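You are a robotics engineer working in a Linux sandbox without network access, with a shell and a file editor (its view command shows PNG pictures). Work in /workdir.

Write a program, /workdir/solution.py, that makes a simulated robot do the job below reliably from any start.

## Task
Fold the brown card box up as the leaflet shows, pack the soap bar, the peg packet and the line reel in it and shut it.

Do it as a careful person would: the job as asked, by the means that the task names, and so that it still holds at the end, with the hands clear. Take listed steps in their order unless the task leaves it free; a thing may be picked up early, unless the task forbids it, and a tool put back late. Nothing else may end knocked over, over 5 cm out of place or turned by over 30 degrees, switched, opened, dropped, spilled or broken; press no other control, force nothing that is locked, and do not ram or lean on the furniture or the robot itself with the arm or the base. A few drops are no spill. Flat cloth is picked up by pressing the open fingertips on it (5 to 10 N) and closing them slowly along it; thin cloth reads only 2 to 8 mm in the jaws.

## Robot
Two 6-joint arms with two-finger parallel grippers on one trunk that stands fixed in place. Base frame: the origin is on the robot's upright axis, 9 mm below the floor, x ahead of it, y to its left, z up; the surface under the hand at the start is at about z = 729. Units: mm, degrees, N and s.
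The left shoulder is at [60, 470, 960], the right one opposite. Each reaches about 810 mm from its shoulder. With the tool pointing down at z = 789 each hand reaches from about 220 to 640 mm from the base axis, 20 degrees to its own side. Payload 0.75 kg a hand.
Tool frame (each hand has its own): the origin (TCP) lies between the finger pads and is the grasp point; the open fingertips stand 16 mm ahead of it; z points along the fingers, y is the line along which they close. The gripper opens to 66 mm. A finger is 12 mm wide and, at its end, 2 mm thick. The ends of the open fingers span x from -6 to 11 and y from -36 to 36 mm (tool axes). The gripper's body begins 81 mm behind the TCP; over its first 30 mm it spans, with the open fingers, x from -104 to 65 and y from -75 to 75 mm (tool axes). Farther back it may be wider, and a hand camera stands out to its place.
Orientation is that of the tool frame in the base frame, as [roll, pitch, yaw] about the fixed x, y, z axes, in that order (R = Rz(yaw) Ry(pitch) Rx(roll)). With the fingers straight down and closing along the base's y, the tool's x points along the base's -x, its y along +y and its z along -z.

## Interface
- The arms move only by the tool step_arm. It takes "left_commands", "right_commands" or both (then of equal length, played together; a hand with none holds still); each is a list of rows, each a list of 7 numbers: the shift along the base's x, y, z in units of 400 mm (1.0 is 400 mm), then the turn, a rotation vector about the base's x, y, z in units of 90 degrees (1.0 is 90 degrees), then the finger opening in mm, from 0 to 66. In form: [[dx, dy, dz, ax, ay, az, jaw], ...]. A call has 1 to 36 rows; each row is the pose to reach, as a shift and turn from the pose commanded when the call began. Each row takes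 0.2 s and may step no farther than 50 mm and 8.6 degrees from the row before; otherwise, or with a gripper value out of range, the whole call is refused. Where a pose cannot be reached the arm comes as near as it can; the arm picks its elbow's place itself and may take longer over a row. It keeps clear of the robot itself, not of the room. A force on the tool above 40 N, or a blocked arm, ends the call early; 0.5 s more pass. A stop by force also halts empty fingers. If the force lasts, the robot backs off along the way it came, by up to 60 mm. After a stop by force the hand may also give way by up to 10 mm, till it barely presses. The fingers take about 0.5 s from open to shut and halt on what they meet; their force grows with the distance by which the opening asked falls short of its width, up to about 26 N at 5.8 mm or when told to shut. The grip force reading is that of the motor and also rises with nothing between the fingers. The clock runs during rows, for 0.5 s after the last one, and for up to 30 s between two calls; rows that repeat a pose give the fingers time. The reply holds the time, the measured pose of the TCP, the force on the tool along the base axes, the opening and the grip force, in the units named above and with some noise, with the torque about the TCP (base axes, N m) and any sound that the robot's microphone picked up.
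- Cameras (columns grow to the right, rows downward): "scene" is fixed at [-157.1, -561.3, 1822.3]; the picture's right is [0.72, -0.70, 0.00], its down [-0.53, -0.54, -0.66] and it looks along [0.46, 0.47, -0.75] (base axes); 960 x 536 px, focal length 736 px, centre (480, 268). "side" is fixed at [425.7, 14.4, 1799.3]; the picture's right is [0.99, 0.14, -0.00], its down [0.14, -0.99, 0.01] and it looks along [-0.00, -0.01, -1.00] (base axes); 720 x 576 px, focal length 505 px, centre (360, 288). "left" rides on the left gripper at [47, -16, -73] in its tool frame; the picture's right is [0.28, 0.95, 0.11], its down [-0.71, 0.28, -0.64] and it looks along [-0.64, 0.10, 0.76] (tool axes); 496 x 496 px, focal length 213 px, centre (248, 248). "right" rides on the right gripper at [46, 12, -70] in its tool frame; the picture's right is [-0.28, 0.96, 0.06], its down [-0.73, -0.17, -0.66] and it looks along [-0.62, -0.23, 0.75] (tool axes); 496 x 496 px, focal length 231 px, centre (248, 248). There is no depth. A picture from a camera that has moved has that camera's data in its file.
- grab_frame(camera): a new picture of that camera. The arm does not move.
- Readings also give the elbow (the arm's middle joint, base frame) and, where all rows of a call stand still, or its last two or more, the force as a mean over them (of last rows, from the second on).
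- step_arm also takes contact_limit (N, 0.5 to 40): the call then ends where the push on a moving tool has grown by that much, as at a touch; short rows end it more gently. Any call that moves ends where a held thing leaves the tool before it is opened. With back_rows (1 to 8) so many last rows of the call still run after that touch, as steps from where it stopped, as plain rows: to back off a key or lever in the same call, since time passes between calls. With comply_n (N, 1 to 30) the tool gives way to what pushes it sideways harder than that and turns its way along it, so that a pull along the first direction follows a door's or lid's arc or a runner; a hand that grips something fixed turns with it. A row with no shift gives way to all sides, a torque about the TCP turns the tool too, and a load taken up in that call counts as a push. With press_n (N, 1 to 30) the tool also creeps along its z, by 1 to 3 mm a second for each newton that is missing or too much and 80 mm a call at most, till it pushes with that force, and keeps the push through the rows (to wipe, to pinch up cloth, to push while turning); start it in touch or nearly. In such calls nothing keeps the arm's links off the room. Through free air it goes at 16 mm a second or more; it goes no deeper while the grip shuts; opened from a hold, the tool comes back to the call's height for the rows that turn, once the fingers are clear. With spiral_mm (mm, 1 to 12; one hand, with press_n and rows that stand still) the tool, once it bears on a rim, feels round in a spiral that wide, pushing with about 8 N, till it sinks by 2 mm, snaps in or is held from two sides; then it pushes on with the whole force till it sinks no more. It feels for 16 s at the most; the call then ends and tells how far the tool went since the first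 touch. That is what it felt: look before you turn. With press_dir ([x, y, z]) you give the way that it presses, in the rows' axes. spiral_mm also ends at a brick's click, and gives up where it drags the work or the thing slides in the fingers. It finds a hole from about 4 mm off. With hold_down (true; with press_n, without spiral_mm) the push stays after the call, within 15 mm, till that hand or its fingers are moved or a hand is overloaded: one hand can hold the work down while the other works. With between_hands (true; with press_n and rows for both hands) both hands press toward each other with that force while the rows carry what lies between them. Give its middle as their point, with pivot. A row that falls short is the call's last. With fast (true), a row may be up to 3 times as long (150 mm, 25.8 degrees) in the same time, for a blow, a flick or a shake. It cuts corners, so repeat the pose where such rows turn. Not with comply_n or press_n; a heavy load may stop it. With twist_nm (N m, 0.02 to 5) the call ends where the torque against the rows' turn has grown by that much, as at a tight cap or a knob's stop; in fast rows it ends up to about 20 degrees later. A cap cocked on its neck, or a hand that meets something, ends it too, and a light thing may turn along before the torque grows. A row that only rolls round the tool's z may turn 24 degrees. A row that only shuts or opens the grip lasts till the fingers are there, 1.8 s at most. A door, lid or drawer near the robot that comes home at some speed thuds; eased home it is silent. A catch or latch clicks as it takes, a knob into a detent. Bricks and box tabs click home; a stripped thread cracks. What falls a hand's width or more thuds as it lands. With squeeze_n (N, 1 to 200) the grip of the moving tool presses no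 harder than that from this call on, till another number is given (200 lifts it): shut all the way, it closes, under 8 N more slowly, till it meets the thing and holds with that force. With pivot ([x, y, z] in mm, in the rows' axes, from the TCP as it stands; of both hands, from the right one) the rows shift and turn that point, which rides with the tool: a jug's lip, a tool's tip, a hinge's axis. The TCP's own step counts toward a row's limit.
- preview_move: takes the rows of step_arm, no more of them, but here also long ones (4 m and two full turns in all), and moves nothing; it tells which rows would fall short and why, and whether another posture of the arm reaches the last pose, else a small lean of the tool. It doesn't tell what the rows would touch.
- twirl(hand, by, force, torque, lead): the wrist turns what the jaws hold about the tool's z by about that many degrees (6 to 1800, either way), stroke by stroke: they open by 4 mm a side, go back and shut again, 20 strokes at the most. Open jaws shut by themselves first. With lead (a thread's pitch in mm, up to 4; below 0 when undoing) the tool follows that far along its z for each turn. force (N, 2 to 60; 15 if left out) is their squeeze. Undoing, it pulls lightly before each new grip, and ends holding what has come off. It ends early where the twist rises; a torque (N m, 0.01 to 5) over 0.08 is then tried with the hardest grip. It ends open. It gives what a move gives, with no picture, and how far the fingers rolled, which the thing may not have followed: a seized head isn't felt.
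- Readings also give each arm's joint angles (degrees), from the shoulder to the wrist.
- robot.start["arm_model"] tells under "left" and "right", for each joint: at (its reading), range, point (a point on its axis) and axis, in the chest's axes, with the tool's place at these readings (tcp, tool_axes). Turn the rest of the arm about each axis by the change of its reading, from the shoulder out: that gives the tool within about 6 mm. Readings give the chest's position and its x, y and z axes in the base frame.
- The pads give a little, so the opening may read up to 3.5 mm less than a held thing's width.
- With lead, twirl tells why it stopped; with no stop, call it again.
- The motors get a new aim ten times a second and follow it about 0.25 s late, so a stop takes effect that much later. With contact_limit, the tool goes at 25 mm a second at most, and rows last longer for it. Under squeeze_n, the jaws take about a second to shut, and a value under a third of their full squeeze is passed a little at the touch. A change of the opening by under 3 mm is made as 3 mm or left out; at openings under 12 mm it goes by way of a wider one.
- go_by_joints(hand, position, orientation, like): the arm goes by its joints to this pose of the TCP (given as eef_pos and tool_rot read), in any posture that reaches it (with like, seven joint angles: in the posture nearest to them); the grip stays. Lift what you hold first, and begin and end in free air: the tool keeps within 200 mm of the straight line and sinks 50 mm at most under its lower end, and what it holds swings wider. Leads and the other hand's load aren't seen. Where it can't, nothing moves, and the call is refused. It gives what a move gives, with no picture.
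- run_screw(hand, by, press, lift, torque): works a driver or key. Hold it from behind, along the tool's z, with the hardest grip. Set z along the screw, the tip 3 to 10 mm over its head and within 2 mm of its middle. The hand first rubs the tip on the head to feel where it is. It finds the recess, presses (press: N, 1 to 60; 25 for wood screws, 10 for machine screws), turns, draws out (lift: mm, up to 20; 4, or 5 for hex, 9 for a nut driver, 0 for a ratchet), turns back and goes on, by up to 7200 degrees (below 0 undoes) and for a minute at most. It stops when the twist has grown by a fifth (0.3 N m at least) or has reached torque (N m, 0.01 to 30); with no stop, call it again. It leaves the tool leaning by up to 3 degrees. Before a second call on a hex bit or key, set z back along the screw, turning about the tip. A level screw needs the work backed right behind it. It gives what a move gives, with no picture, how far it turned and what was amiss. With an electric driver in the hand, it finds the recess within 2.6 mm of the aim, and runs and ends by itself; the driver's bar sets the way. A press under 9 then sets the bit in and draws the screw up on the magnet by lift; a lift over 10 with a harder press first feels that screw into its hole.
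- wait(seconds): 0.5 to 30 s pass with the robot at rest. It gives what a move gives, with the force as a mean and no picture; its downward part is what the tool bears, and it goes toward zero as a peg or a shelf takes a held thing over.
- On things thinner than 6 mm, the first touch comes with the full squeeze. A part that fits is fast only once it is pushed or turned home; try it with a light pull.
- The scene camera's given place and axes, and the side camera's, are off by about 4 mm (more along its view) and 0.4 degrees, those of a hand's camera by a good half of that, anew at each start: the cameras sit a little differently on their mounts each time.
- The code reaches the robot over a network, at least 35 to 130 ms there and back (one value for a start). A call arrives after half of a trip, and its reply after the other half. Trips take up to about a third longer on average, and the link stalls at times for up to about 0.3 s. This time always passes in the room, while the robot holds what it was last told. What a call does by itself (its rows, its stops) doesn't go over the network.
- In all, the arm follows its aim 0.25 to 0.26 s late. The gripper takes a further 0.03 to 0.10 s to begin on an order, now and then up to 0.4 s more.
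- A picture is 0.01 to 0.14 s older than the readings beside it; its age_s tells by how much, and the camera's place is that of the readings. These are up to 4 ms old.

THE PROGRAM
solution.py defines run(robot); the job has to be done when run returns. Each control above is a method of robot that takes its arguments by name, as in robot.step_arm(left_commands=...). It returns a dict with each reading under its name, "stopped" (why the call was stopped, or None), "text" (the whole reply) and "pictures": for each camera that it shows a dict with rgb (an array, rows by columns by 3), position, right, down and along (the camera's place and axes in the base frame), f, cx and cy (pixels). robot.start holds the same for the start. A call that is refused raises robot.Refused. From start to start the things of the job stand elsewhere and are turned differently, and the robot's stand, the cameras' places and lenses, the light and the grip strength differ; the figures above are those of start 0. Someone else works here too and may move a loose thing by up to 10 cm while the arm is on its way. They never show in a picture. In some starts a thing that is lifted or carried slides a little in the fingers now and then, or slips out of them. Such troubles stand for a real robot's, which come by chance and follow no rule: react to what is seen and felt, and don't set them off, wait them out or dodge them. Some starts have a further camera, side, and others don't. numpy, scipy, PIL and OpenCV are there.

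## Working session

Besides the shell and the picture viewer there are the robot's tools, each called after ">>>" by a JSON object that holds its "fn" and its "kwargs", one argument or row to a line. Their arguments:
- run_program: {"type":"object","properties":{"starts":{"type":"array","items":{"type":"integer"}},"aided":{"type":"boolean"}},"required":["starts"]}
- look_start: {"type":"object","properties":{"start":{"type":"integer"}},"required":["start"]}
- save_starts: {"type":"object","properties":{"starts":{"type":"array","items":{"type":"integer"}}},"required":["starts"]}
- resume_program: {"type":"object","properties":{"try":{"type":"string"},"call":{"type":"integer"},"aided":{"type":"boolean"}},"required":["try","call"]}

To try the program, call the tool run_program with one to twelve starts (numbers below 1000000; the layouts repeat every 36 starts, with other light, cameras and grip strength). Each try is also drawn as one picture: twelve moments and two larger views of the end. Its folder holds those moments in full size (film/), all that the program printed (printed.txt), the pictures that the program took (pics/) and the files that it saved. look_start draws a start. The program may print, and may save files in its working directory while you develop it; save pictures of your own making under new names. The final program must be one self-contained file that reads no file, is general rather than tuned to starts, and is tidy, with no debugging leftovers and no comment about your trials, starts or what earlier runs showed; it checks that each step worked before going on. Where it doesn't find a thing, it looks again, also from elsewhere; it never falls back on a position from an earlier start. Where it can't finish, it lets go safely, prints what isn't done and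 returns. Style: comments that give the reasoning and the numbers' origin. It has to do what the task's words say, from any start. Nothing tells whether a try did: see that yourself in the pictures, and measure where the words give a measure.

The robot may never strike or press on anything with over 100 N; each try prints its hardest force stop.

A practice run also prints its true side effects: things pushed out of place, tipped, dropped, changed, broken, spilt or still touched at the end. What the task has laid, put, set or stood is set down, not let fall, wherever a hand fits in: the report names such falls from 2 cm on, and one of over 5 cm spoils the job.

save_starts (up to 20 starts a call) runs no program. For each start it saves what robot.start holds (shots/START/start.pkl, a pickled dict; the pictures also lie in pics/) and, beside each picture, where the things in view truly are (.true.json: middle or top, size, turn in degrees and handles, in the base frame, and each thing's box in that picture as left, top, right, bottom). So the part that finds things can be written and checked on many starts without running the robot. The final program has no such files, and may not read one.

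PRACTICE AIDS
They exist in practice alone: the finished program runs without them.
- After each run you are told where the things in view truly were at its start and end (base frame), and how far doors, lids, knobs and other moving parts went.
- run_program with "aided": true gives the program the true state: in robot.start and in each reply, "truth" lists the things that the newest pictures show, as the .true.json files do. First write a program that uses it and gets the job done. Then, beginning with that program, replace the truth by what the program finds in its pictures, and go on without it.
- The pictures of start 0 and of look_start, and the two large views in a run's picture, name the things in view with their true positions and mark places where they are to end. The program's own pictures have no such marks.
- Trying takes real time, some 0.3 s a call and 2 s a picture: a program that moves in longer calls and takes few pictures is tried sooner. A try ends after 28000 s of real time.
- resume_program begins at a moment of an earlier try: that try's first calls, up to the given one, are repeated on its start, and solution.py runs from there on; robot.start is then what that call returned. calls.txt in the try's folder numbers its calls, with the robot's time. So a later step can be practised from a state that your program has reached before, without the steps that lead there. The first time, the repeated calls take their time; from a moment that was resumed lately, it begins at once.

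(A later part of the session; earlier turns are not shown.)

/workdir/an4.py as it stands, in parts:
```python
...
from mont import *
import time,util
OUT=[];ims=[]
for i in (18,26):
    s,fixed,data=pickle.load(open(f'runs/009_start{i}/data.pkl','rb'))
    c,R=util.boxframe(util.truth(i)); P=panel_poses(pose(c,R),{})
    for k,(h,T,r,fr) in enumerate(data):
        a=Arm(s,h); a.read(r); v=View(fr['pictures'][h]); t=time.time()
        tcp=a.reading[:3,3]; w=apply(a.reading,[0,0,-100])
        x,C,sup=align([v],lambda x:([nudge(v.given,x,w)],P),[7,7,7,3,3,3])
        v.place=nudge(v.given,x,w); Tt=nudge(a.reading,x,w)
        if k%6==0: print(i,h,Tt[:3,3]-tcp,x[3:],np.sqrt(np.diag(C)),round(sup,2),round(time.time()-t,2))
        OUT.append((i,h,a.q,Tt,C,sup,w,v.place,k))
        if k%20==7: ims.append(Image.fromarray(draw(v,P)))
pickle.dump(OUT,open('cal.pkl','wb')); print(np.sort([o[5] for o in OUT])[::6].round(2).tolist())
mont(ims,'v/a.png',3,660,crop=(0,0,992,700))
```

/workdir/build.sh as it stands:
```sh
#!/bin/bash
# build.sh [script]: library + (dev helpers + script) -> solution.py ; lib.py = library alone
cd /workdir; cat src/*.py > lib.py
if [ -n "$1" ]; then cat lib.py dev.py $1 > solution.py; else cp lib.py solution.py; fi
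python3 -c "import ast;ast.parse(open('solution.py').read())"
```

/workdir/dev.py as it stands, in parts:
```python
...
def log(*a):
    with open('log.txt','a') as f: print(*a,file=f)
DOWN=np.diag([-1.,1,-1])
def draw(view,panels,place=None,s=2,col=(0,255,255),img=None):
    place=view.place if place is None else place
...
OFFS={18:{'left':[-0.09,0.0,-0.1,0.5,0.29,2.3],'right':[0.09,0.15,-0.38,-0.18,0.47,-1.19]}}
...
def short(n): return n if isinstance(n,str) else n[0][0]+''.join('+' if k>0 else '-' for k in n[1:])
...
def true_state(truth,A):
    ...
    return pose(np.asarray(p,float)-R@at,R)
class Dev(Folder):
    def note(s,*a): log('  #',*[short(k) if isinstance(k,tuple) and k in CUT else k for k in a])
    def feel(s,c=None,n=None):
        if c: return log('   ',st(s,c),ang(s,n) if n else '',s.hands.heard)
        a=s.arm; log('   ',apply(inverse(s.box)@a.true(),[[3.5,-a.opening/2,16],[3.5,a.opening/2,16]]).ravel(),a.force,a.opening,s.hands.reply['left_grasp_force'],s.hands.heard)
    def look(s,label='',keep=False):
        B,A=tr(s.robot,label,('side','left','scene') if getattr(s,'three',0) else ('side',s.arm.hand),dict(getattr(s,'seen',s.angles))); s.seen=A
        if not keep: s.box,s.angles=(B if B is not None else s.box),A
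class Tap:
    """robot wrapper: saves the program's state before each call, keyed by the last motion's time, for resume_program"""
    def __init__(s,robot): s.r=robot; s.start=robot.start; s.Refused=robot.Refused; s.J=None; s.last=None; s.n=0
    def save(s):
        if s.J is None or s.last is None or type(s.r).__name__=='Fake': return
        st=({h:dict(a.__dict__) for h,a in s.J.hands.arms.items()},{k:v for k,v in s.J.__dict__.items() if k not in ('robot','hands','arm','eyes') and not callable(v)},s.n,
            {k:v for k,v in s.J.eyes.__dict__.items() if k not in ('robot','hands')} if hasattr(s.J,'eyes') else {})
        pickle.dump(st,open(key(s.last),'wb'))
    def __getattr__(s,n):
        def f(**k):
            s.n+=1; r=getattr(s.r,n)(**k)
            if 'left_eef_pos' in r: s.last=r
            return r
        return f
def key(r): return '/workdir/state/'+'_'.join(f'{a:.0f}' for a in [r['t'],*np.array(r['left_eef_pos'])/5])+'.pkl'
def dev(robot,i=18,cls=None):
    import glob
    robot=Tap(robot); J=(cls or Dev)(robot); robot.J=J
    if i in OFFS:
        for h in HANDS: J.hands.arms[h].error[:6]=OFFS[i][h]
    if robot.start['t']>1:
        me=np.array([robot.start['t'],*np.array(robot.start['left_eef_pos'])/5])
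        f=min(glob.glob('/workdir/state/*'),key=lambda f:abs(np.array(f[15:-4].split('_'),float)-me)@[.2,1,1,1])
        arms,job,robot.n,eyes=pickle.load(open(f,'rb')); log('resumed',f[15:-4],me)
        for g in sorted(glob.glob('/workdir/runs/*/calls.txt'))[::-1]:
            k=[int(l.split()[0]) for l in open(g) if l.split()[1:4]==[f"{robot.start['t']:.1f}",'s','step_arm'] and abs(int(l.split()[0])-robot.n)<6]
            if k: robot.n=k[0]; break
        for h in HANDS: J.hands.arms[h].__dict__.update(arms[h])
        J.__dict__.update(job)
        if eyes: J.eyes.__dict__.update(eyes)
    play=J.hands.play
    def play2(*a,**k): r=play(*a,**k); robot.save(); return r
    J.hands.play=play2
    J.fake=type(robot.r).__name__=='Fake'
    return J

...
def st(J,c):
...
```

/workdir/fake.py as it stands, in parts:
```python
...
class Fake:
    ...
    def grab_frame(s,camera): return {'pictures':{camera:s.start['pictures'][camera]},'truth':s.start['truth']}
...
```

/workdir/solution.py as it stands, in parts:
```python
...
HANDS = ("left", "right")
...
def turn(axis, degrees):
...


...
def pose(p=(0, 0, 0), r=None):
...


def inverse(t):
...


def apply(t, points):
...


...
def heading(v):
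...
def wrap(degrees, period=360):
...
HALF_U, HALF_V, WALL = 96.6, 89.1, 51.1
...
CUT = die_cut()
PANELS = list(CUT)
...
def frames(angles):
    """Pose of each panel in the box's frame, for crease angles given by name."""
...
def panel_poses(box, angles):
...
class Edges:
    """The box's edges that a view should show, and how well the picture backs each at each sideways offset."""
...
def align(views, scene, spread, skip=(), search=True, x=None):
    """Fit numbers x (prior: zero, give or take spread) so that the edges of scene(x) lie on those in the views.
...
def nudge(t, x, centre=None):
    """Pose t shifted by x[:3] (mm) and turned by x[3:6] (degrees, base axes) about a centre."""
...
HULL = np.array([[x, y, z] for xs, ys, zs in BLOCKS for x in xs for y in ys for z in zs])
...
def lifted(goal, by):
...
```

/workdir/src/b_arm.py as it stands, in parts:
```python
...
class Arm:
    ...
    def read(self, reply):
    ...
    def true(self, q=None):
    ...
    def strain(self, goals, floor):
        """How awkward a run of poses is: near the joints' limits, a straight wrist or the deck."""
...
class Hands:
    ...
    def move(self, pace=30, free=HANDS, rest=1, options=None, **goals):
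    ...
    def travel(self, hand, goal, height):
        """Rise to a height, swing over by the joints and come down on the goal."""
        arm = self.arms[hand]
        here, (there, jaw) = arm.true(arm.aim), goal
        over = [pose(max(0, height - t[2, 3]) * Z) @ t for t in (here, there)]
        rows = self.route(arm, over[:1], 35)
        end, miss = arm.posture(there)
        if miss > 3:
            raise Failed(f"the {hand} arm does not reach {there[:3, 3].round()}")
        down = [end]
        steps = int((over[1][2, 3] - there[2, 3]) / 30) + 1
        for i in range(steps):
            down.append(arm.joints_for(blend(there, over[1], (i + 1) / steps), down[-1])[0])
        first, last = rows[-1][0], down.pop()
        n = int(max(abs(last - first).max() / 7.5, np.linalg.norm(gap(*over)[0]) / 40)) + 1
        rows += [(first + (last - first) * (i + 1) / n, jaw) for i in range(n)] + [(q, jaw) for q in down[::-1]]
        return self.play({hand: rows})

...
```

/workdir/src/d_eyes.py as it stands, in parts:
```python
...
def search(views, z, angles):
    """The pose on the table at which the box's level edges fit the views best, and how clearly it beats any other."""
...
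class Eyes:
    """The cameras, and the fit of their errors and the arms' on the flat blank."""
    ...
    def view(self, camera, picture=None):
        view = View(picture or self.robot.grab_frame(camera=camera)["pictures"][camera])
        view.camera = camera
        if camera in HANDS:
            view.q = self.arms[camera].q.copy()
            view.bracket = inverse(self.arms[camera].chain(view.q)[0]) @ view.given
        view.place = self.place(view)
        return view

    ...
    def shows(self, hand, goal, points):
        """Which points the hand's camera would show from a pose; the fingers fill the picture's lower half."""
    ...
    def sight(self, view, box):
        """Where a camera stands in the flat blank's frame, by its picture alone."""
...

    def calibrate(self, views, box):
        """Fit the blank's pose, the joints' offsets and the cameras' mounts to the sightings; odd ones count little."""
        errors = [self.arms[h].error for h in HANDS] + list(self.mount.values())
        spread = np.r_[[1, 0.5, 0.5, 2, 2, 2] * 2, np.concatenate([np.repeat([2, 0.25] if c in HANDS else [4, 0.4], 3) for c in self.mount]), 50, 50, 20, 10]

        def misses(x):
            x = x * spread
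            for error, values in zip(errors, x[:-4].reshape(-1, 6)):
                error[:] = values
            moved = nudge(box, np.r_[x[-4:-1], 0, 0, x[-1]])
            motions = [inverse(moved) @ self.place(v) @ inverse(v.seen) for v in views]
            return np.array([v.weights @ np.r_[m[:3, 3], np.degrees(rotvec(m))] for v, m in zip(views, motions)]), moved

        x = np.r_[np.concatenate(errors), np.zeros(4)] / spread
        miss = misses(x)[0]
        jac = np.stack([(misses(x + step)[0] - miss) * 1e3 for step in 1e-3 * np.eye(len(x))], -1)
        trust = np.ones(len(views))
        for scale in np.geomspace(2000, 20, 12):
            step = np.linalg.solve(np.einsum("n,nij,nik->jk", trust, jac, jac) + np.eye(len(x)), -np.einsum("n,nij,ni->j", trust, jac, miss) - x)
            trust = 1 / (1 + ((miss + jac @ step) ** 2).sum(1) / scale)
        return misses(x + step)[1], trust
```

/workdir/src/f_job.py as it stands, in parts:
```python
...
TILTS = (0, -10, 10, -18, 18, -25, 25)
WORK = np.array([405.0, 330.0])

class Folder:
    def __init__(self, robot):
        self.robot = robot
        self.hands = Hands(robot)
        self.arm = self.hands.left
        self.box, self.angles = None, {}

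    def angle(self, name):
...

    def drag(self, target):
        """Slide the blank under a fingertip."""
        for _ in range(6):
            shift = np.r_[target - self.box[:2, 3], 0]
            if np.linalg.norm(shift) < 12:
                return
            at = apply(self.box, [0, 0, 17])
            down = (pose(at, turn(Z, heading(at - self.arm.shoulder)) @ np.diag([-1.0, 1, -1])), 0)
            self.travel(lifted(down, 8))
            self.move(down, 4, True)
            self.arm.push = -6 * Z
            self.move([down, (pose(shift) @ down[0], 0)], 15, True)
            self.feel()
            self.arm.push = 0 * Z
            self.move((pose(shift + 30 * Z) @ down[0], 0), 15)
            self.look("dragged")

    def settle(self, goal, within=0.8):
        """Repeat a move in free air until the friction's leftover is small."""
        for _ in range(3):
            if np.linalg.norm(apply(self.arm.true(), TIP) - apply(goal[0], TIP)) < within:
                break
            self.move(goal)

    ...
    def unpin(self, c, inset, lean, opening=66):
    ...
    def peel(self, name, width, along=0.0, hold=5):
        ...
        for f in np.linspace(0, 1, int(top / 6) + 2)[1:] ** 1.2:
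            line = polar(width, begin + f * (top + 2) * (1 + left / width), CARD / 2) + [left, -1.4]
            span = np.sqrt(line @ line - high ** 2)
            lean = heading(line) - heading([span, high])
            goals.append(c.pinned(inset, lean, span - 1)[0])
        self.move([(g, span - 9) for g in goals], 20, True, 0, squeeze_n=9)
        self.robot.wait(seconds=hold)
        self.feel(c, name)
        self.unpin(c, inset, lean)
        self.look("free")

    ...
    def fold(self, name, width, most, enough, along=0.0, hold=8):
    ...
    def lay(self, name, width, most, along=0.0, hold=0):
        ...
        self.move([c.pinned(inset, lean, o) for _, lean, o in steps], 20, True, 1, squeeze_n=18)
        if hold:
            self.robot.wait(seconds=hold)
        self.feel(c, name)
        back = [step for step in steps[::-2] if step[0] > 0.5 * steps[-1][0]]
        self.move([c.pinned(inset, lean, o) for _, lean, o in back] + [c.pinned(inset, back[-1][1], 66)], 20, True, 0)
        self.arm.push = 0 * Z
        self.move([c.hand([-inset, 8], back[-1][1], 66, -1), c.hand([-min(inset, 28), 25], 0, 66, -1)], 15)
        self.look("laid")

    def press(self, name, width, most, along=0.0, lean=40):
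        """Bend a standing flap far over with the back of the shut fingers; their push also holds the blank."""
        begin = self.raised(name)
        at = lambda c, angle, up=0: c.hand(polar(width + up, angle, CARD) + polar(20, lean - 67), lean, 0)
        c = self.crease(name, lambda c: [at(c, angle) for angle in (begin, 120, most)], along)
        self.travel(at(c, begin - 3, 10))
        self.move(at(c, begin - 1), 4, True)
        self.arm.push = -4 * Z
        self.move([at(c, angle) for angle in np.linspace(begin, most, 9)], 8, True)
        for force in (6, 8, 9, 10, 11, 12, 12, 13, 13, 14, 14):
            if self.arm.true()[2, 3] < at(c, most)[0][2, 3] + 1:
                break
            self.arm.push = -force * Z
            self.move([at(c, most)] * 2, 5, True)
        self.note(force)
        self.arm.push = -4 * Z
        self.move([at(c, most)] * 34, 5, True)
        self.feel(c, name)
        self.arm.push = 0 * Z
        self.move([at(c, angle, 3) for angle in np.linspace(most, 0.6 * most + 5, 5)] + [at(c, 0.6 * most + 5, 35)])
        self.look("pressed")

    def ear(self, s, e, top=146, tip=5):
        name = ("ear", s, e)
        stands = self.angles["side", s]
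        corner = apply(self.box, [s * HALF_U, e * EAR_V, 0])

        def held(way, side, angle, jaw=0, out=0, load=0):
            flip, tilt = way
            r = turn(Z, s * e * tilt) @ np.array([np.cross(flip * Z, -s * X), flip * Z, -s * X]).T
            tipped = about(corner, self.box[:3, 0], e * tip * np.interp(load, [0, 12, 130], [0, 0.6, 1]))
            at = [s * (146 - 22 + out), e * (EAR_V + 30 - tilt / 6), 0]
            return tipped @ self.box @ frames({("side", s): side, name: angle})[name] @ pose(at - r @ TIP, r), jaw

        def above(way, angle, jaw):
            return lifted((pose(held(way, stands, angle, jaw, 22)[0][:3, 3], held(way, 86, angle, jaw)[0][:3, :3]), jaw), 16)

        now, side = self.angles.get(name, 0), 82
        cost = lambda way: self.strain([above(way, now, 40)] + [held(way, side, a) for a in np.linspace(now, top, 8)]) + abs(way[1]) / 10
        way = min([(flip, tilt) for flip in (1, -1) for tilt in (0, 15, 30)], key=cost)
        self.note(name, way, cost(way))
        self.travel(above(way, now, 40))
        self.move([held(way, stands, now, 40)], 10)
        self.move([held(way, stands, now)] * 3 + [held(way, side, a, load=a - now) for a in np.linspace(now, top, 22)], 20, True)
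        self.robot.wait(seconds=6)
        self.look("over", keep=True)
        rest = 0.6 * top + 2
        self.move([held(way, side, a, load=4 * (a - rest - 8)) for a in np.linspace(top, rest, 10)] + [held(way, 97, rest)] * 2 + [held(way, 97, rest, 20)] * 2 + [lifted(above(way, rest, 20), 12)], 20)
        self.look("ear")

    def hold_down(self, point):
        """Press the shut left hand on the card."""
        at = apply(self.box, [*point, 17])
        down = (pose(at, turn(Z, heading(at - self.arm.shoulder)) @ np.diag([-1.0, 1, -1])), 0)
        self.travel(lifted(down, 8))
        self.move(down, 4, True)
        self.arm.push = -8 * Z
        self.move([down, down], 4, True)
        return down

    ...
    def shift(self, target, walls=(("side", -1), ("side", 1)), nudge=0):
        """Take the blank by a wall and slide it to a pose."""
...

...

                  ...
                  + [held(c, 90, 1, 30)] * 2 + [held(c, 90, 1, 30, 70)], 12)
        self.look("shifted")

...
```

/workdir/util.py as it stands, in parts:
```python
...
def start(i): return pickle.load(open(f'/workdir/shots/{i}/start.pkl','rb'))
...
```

```bash
cd /workdir && cat >> src/d_eyes.py <<'EOF'
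def branch(names):
    """These panels and all that hang on them."""
    out = list(names)
    for name, (parent, *_) in CUT.items():
        if parent in out and name not in out:
            out.append(name)
    return out


def refine(views, box, angles, loose, skip=(), slide=0):
    """Fit the box's pose on the table and the loose creases' angles; with slide (mm), search that far for the pose."""
    def state(x):
        return nudge(box, np.r_[x[:2], 0, 0, 0, x[2]]), {**angles, **{name: angles[name] + a for name, a in zip(loose, x[3:])}}

    def scene(x):
        shifts = np.zeros((len(views), 3)) if slide else x[3 + len(loose):].reshape(-1, 3)
        return [pose(shift) @ view.place for view, shift in zip(views, shifts)], panel_poses(*state(x))

    spread = [slide, slide, slide / 3] if slide else [3, 3, 1] + [2.5] * len(loose) + [0.3 if view.camera in HANDS else 1 for view in views for _ in "xyz"]
    x, _, support = align(views, scene, spread, skip, slide > 0)
    return *state(x), support


def merit(views, box, angles, skip=()):
    """How much of the edges that the views should show they do show, less what is missing."""
    panels = panel_poses(box, angles)
    edges = [Edges(view, view.place, panels, 1, skip) for view in views]
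    return sum(e.weight @ (e.score.max(1, initial=0) - 0.35) for e in edges)


def track(views, box, angles, worked):
    """Follow the box: its pose by the panels that were left alone, then each worked crease's angle, then all at once."""
    box = refine(views, box, angles, [], branch(worked), 12)[0]
    for k, name in enumerate(worked):
        skip = set(PANELS) - set(branch([name])) | set(branch(worked[k + 1:]))
        options = np.arange(-36 if name[0] == "ear" else 0, 115, 0.7 if name in ("back", "lid") else 2)
        angles = max(({**angles, name: a} for a in options), key=lambda option: merit(views, box, option, skip))
    return refine(views, box, angles, list(angles))


EOF
python3 - <<'EOF'
p='/workdir/src/f_job.py'; s=open(p).read()
s=s.replace('''        self.arm = self.hands.left
        self.box, self.angles = None, {}
''','''        self.eyes = Eyes(robot, self.hands.arms)
        self.arm = self.hands.left
        self.box, self.angles = None, {}

    def upright(self, point, roll=0):
        """The hand pointing down at a point, rolled from the arm's own heading."""
        return pose(point, turn(Z, heading(point - self.arm.shoulder) + roll) @ DOWN)

    def park(self, arm):
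        self.arm = arm
        self.hands.travel(arm.hand, (self.upright(arm.shoulder + [270, 0, 0]), 66), 940)
        self.arm = self.hands.left

    def vantage(self, roll, rng):
        """A leaning pose of the hand, with about this roll, from which its camera sees much of the blank."""
        rim = self.rim()
        for _ in range(600):
            at = apply(self.box, rng.uniform([-200, -330, 60], [150, 200, 150]))
            lean = turn(Y, rng.uniform(-40, 35)) @ turn(X, rng.uniform(-35, 35))
            goal = pose(at, turn(Z, heading(at - self.arm.shoulder)) @ lean @ turn(Z, roll) @ DOWN)
            hull = apply(goal, HULL)
            if self.eyes.shows(self.arm.hand, goal, rim).sum() > 140 and hull[:, 0].max() < 570 and self.arm.strain([(goal, 66)], self.box[2, 3] + 40) < 3:
                return goal, 66

    def survey(self):
        """Find the blank, and learn the errors of both arms and all cameras from pictures of it."""
        eyes, rng = self.eyes, np.random.default_rng(0)
        views = list(eyes.first.values())
        self.box, clear = search(views, 721, {})
        for arm, other, rolls in ((self.hands.right, self.hands.left, np.linspace(-130, 130, 8)), (self.hands.left, self.hands.right, np.linspace(130, -130, 10))):
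            self.park(other)
            self.arm = arm
            views += [eyes.view(camera) for camera in eyes.fixed]
            for roll in rolls:
                self.box, trust = eyes.calibrate(views, self.box)
                goal = self.vantage(roll, rng)
                if goal:
                    self.hands.travel(arm.hand, goal, self.box[2, 3] + 120)
                    views.append(eyes.view(arm.hand))
        self.box, trust = eyes.calibrate(views, self.box, True)
        self.note(round(clear, 1), len(views), np.sort(trust)[:4], np.sort([v.support for v in views])[:3], self.hands.left.error, self.hands.right.error)

    def overlook(self, name):
        """Hold the open hand over a crease, a little outside it, so that the camera sees the flap move sideways."""
        parent, point, axis, _ = CUT[name]
        at = apply(self.box @ frames(self.angles)[parent], [*point, 0] + 60 * (name != "base") * np.cross(Z, axis))
        at = np.array([np.clip(at[0], 250, 520), at[1], self.box[2, 3] + 150])
        roll = wrap(heading(self.arm.true()[:3, 1]) - 90 - heading(at - self.arm.shoulder))
        self.hands.travel(self.arm.hand, (self.upright(at, np.clip(roll, -160, 160)), 66), 0)

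    def look(self, *worked):
        self.overlook(worked[0] if worked else "base")
        self.see([self.eyes.view(camera) for camera in [self.arm.hand] + self.eyes.fixed], worked)

    def see(self, views, worked):
        self.box, self.angles, self.support = track(views, self.box, self.angles, worked)
''')
a=s.index('    def drag('); b=s.index('    def settle(')
s=s[:a]+'''    def amiss(self, target, box=None):
        """How far the blank's ends lie from where they should."""
        ends = [[0, -150, 0], [0, 250, 0]]
        return np.linalg.norm(apply(target, ends) - apply(self.box if box is None else box, ends), axis=1).max()

    def drag(self, target, within=16):
        """Slide the blank under a fingertip; it trails like a sledge, so the place of the finger steers it."""
        def outcome(point):
            step, yaw = (apply(target, point) - apply(self.box, point)) / 10, heading(self.box[:3, 0])
            for _ in range(10):
                lever = turn(Z, yaw) @ (point - [0, 55, 0])
                yaw += np.degrees(np.cross(lever, step)[2] / (lever @ lever + 150 ** 2))
            return pose(apply(target, point), turn(Z, yaw)) @ pose(-point)

        def stroke(point):
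            down = self.upright(apply(self.box, point))
            return [(down, 0), (outcome(point) @ inverse(self.box) @ down, 0)]

        for _ in range(6):
            if self.amiss(target) < within:
                return
            points = [np.array([u, v, 17.0]) for u in (-60, 0, 60) for v in (-60, 0, 55, 115, 190, 270)]
            down, there = stroke(min(points, key=lambda p: self.amiss(target, outcome(p)) + 5 * self.arm.strain(stroke(p), self.box[2, 3])))
            self.travel(lifted(down, 8))
            self.move(down, 4, True)
            self.arm.push = -6 * Z
            self.move([down, there], 15, True)
            self.arm.push = 0 * Z
            self.move(lifted(there, 30), 15)
            self.box = there[0] @ inverse(down[0]) @ self.box
            self.look()

'''+s[b:]
s=s.replace('''        self.unpin(c, inset, lean)
        self.look("free")''','''        self.unpin(c, inset, lean)
        self.look(name)''').replace('self.look("laid")','self.look(*[n for n in branch([name]) if n == name or n[0] == "ear"])').replace('''        self.look("pressed")

    def ear''','''        self.look(*branch([name]))

    def ear''').replace('''        self.look("over", keep=True)
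        rest =''','''        self.feel(None, name)
        rest =''').replace('self.look("ear")','self.look(name)').replace('''        self.look("shifted")''','''        self.box = target
        self.look()''')
s=s.replace("WORK = np.array([405.0, 330.0])","WORK = (410, 335)\nDOWN = np.diag([-1.0, 1, -1])")
s=s.replace('''    def hold_down(''','''    def spot(self, x, y):
        return pose([x, y, self.box[2, 3]])

    def sides(self):
        for s in (-1, 1):
            name = ("side", s)
            if s < 0:
                self.drag(self.spot(*WORK))
            elif self.amiss(self.spot(*WORK)) > 16:
                self.shift(self.spot(*WORK), [("side", -1)])
            self.fold(name, WALL, 132, 62, hold=3)
            for most in (153, 156, 159):
                if self.angle(name) < 87:
                    self.press(name, WALL, most)

    def ears(self):
        for e in (1, -1):
            for s in (1, -1):
                for _ in range(3):
                    if self.angle(("ear", s, e)) < 76:
                        if self.amiss(self.spot(*WORK)) > 35:
                            self.shift(self.spot(*WORK))
                        self.ear(s, e)
        for s in (-1, 1):
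            self.shift(self.spot(400, 320), [("side", s)], 4)

    def hold_down(''')
open(p,'w').write(s)
p='/workdir/src/d_eyes.py'; s=open(p).read()
s=s.replace('''    def calibrate(self, views, box):
        """Fit the blank's pose, the joints' offsets and the cameras' mounts to the sightings; odd ones count little."""
''','''    def calibrate(self, views, box, anew=False):
        """Fit the blank's pose, the joints' offsets and the cameras' mounts to the sightings; odd ones count little."""
        for view in views:
            if anew or view.seen is None:
                self.sight(view, box)
''').replace("        view.camera = camera\n","        view.camera, view.seen = camera, None\n")
open(p,'w').write(s)
p='/workdir/src/b_arm.py'; s=open(p).read()
s=s.replace("over = [pose(max(0, height - t[2, 3]) * Z) @ t for t in (here, there)]","height = max(height, min(there[2, 3], here[2, 3] + 80))\n        over = [pose(max(0, height - t[2, 3]) * Z) @ t for t in (here, there)]")
open(p,'w').write(s)
EOF
grep -n "def shift" -A14 runs/074_start18/solution.py | cut -c1-220
python3 - <<'EOF'
p='/workdir/dev.py'; s=open(p).read()
a=s.index('class Dev('); b=s.index('class Tap')
s=s[:a]+'''import time
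class Dev(Folder):
    cheat=True; verbose=True
    def note(s,*a): log('  #',*[short(k) if isinstance(k,tuple) and k in CUT else k for k in a])
    def truth(s):
        s.real=getattr(s,'real',{}); B,C=true_state(s.robot.seen,s.real); s.robot.seen=[]
        if B is not None:
            if not hasattr(s,'off'): s.off=s.box@inverse(B); log('  # off',(s.box-B)[:3,3],round(heading(s.off[:3,0]),2))
            B=s.off@B
        return B,C
    def survey(s):
        super().survey()
        if s.robot.seen: s.truth()
    def feel(s,c=None,n=None):
        a={}
        if n and s.verbose and not s.fake and 'truth' in s.robot.start: true_state(s.robot.grab_frame(camera=s.arm.hand)['truth'],a); s.robot.seen=[]
        log('   ',st(s,c) if c else f'F {s.arm.force} o {s.arm.opening}',*[f'{short(k)}={a[k]:.0f}' for k in ([CUT[n][0]]+branch([n]) if n else []) if k in a],s.hands.heard)
    def see(s,views,worked):
        if s.fake:
            for n in worked[:1]: s.angles[n]=min(s.angle(n)+(25 if n[0]!='ear' else 110),{'ear':85,'side':91,'wing':95}.get(n[0],80))
            return
        before=s.box.copy(),dict(s.angles); t=time.process_time(); err=None
        try: super().see(views,worked)
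        except Failed as e: err=e
        t=time.process_time()-t
        head=f"{s.robot.n-len(views)} t{s.hands.reply['t']:.0f}/{time.time()-s.robot.t0:.0f} {'+'.join(map(short,worked[:1])) or 'pose'}"
        B,C=s.truth() if s.robot.seen else (None,{})
        pickle.dump(dict(views=[(v.camera,v.rgb,v.f,v.centre,v.place) for v in views],worked=worked,before=before,true=(B,dict(getattr(s,'real',{})),list(C)),got=(s.box,s.angles)),open(f'look{s.robot.n:04d}.pkl','wb'))
        if B is None:
            log(head,s.box[:2,3],f'{heading(s.box[:3,0]):.1f}',*[f'{short(n)}={a:.0f}' for n,a in s.angles.items() if n in worked or abs(a-before[1].get(n,0))>2],f'sup {s.support:.2f}')
        else:
            E={n:s.angle(n)-s.real[n] for n in s.real if n in C}; d=s.amiss(B)
            bad=d>4 or any(abs(e)>8 for n,e in E.items() if n!='inner')
            log(head,B[:2,3],f'{heading(B[:3,0]):.1f}',*[f'{short(n)}={a:.0f}' for n,a in s.real.items() if n in worked or abs(a-before[1].get(n,0))>3],f'| err {d:.1f}',*[f'{short(n)}{e:+.0f}' for n,e in E.items() if abs(e)>2.5],f'sup {s.support:.2f} {t:.1f}s'+' BAD'*bool(bad))
            if bad and s.cheat: s.box,s.angles,err=pose([*B[:2,3],s.box[2,3]],turn(Z,heading(B[:3,0]))),{n:a for n,a in s.real.items() if n in s.angles or abs(a)>3},None
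        s.robot.save()
        if err: raise err
'''+s[b:]
s=s.replace("s.last=None; s.n=0","s.last=None; s.n=0; s.seen=[]; s.t0=time.time()").replace("            if 'left_eef_pos' in r: s.last=r\n","            if 'left_eef_pos' in r: s.last=r\n            if n=='grab_frame': s.seen+=r.get('truth',[])\n")
s=s.replace("if k not in ('robot','hands')} if","if k not in ('robot','arms','first')} if")
s=s.replace('''    if i in OFFS:
        for h in HANDS: J.hands.arms[h].error[:6]=OFFS[i][h]
''','').replace("for h in HANDS: J.hands.arms[h].__dict__.update(arms[h])","for h in HANDS: J.hands.arms[h].__dict__.update(arms[h],error=arms[h]['error'][:6])")
s=s.replace("DOWN=np.diag([-1.,1,-1])\n","")
s=s.replace("def key(r): return '/workdir/state/'+'_'.join(f'{a:.0f}' for a in [r['t'],*np.array(r['left_eef_pos'])/5])+'.pkl'","def key(r): return '/workdir/state/'+'_'.join(f'{a:.1f}' for a in [r['t'],*r['left_eef_pos'],*r['right_eef_pos']])+'.pkl'")
s=s.replace("me=np.array([robot.start['t'],*np.array(robot.start['left_eef_pos'])/5])","me=np.array([robot.start['t'],*robot.start['left_eef_pos'],*robot.start['right_eef_pos']])").replace("@[.2,1,1,1])","@[3,1,1,1,1,1,1])")
open(p,'w').write(s)
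EOF
mv state state_old; mkdir state
cat > x/j1.py <<'EOF'
def main(robot):
    J=dev(robot)
    if J.fake: t=robot.start['truth']; J.box=true_state(t,{})[0]
    else: J.survey()
    J.sides()
EOF
./build.sh x/j1.py; python3 fake.py 18 1 30; tail -20 /tmp/fk/log.txt | cut -c1-150
```

```text
506:    def shift(self, place, panels):
507-        t = panels[self.panel]
508-        points = np.einsum("nij,nj->ni", t[:, :3, :3], self.local) + t[:, :3, 3]
509-        return ((self.view.project(points, place) - self.pixel) * self.normal).sum(1)
510-
511-
512-def align(views, scene, spread, skip=(), search=True, x=None):
513-    """Fit numbers x (prior: zero, give or take spread) so that the edges of scene(x) lie on those in the views.
514-
515-    scene(x) gives the cameras' poses and the panels' poses.
516-    """
517-    spread = np.asarray(spread, float)
518-    n = len(spread)
519-    x = np.zeros(n) if x is None else np.asarray(x) / spread
520-    rng = np.random.default_rng(0)
--
882:    def shift(self, s, target):
883-        """Take the blank by a side and slide it to a pose."""
884-        name = ("side", s)
885-        a = self.angles[name]
886-        held = lambda c, jaw=0, r=25: c.hand(polar(r, a), a - 90, 0, 0, jaw)
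887-        c = self.crease(name, lambda c: [held(c)])
888-        self.travel(held(c, 40, 60))
889-        self.move([held(c, 40)] + [held(c)] * 3)
890-        way = target @ inverse(self.box)
891-        c.frame = way @ c.frame
892-        self.move([held(c)], 12)
893-        a = 93
894-        self.move([held(c)] * 3)
895-        a = 90
896-        self.move([held(c, 30)] * 2 + [held(c, 30, 70)])
18 ok 69 154
1 ok 69 151
30 ok 74 158
    in -13.9,-5.6 out 11.8,21.6 (61.4) F [0.4 0.4 0.3] o 37.46750661325364 g 0.1 
  # crease s- 2.2 (-10, -1)
  # [ 26. 132.  45.  22.]
    in -27.0,-8.3 out -11.5,6.7 (149.8) F [0.4 0.4 0.3] o 21.5246154725735 g 0.1 
  # crease s- 0.2 (0, -1)
  # 6
    in -26.4,13.9 out -26.4,13.9 (152.2) F [0.4 0.4 0.3] o 0.0 g 0.1 
  # crease s+ 8.8 (0, 1)
  # -7.4
    in -18.4,-17.0 out 32.9,-25.7 (-37.9) F [0.4 0.4 0.3] o 52.0 g 0.1 
    in -26.3,-22.8 out 15.6,-11.5 (-36.5) F [0.4 0.4 0.3] o 43.420538998562236 g 0.1 
  # crease s+ 3.7 (18, 1)
    in -20.2,-16.7 out 31.1,-20.3 (-33.1) F [0.4 0.4 0.3] o 51.403993484009796 g 0.1 
    in -24.7,-13.4 out 2.0,12.9 (81.3) F [0.4 0.4 0.3] o 37.46750661325364 g 0.1 
  # crease s+ 3.7 (18, 1)
  # [ 26. 132.  45.  22.]
    in -37.1,-14.0 out -21.1,0.4 (178.8) F [0.4 0.4 0.3] o 21.5246154725735 g 0.1 
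  # crease s+ 4.0 (18, 1)
  # 6
    in -28.9,12.5 out -28.9,12.5 (156.7) F [0.4 0.4 0.3] o 0.0 g 0.1 
```

```bash
cd /workdir && sed -i 's/\[("side", s)\], 4)/[("side", s)], 3)/' src/f_job.py && ./build.sh x/j1.py && cat > logs.sh <<'EOF'
# logs.sh [run] [grep pattern] : logs of all starts of a run (default newest)
r=${1:-$(ls runs | tail -1 | cut -d_ -f1)}; [ "$r" = . ] && r=$(ls runs | tail -1 | cut -d_ -f1)
for d in runs/${r}_*; do echo "== $d"; grep -E "${2:-.}" $d/log.txt | sed -e 's/np.float[0-9]*//g; s/array//g; s/  */ /g; s/\[ /[/g; s/ \]/]/g' | cut -c1-${3:-170}; grep -v '^$' $d/printed.txt | cut -c1-200 | tail -8; done
EOF
```

```text
(no output)
```

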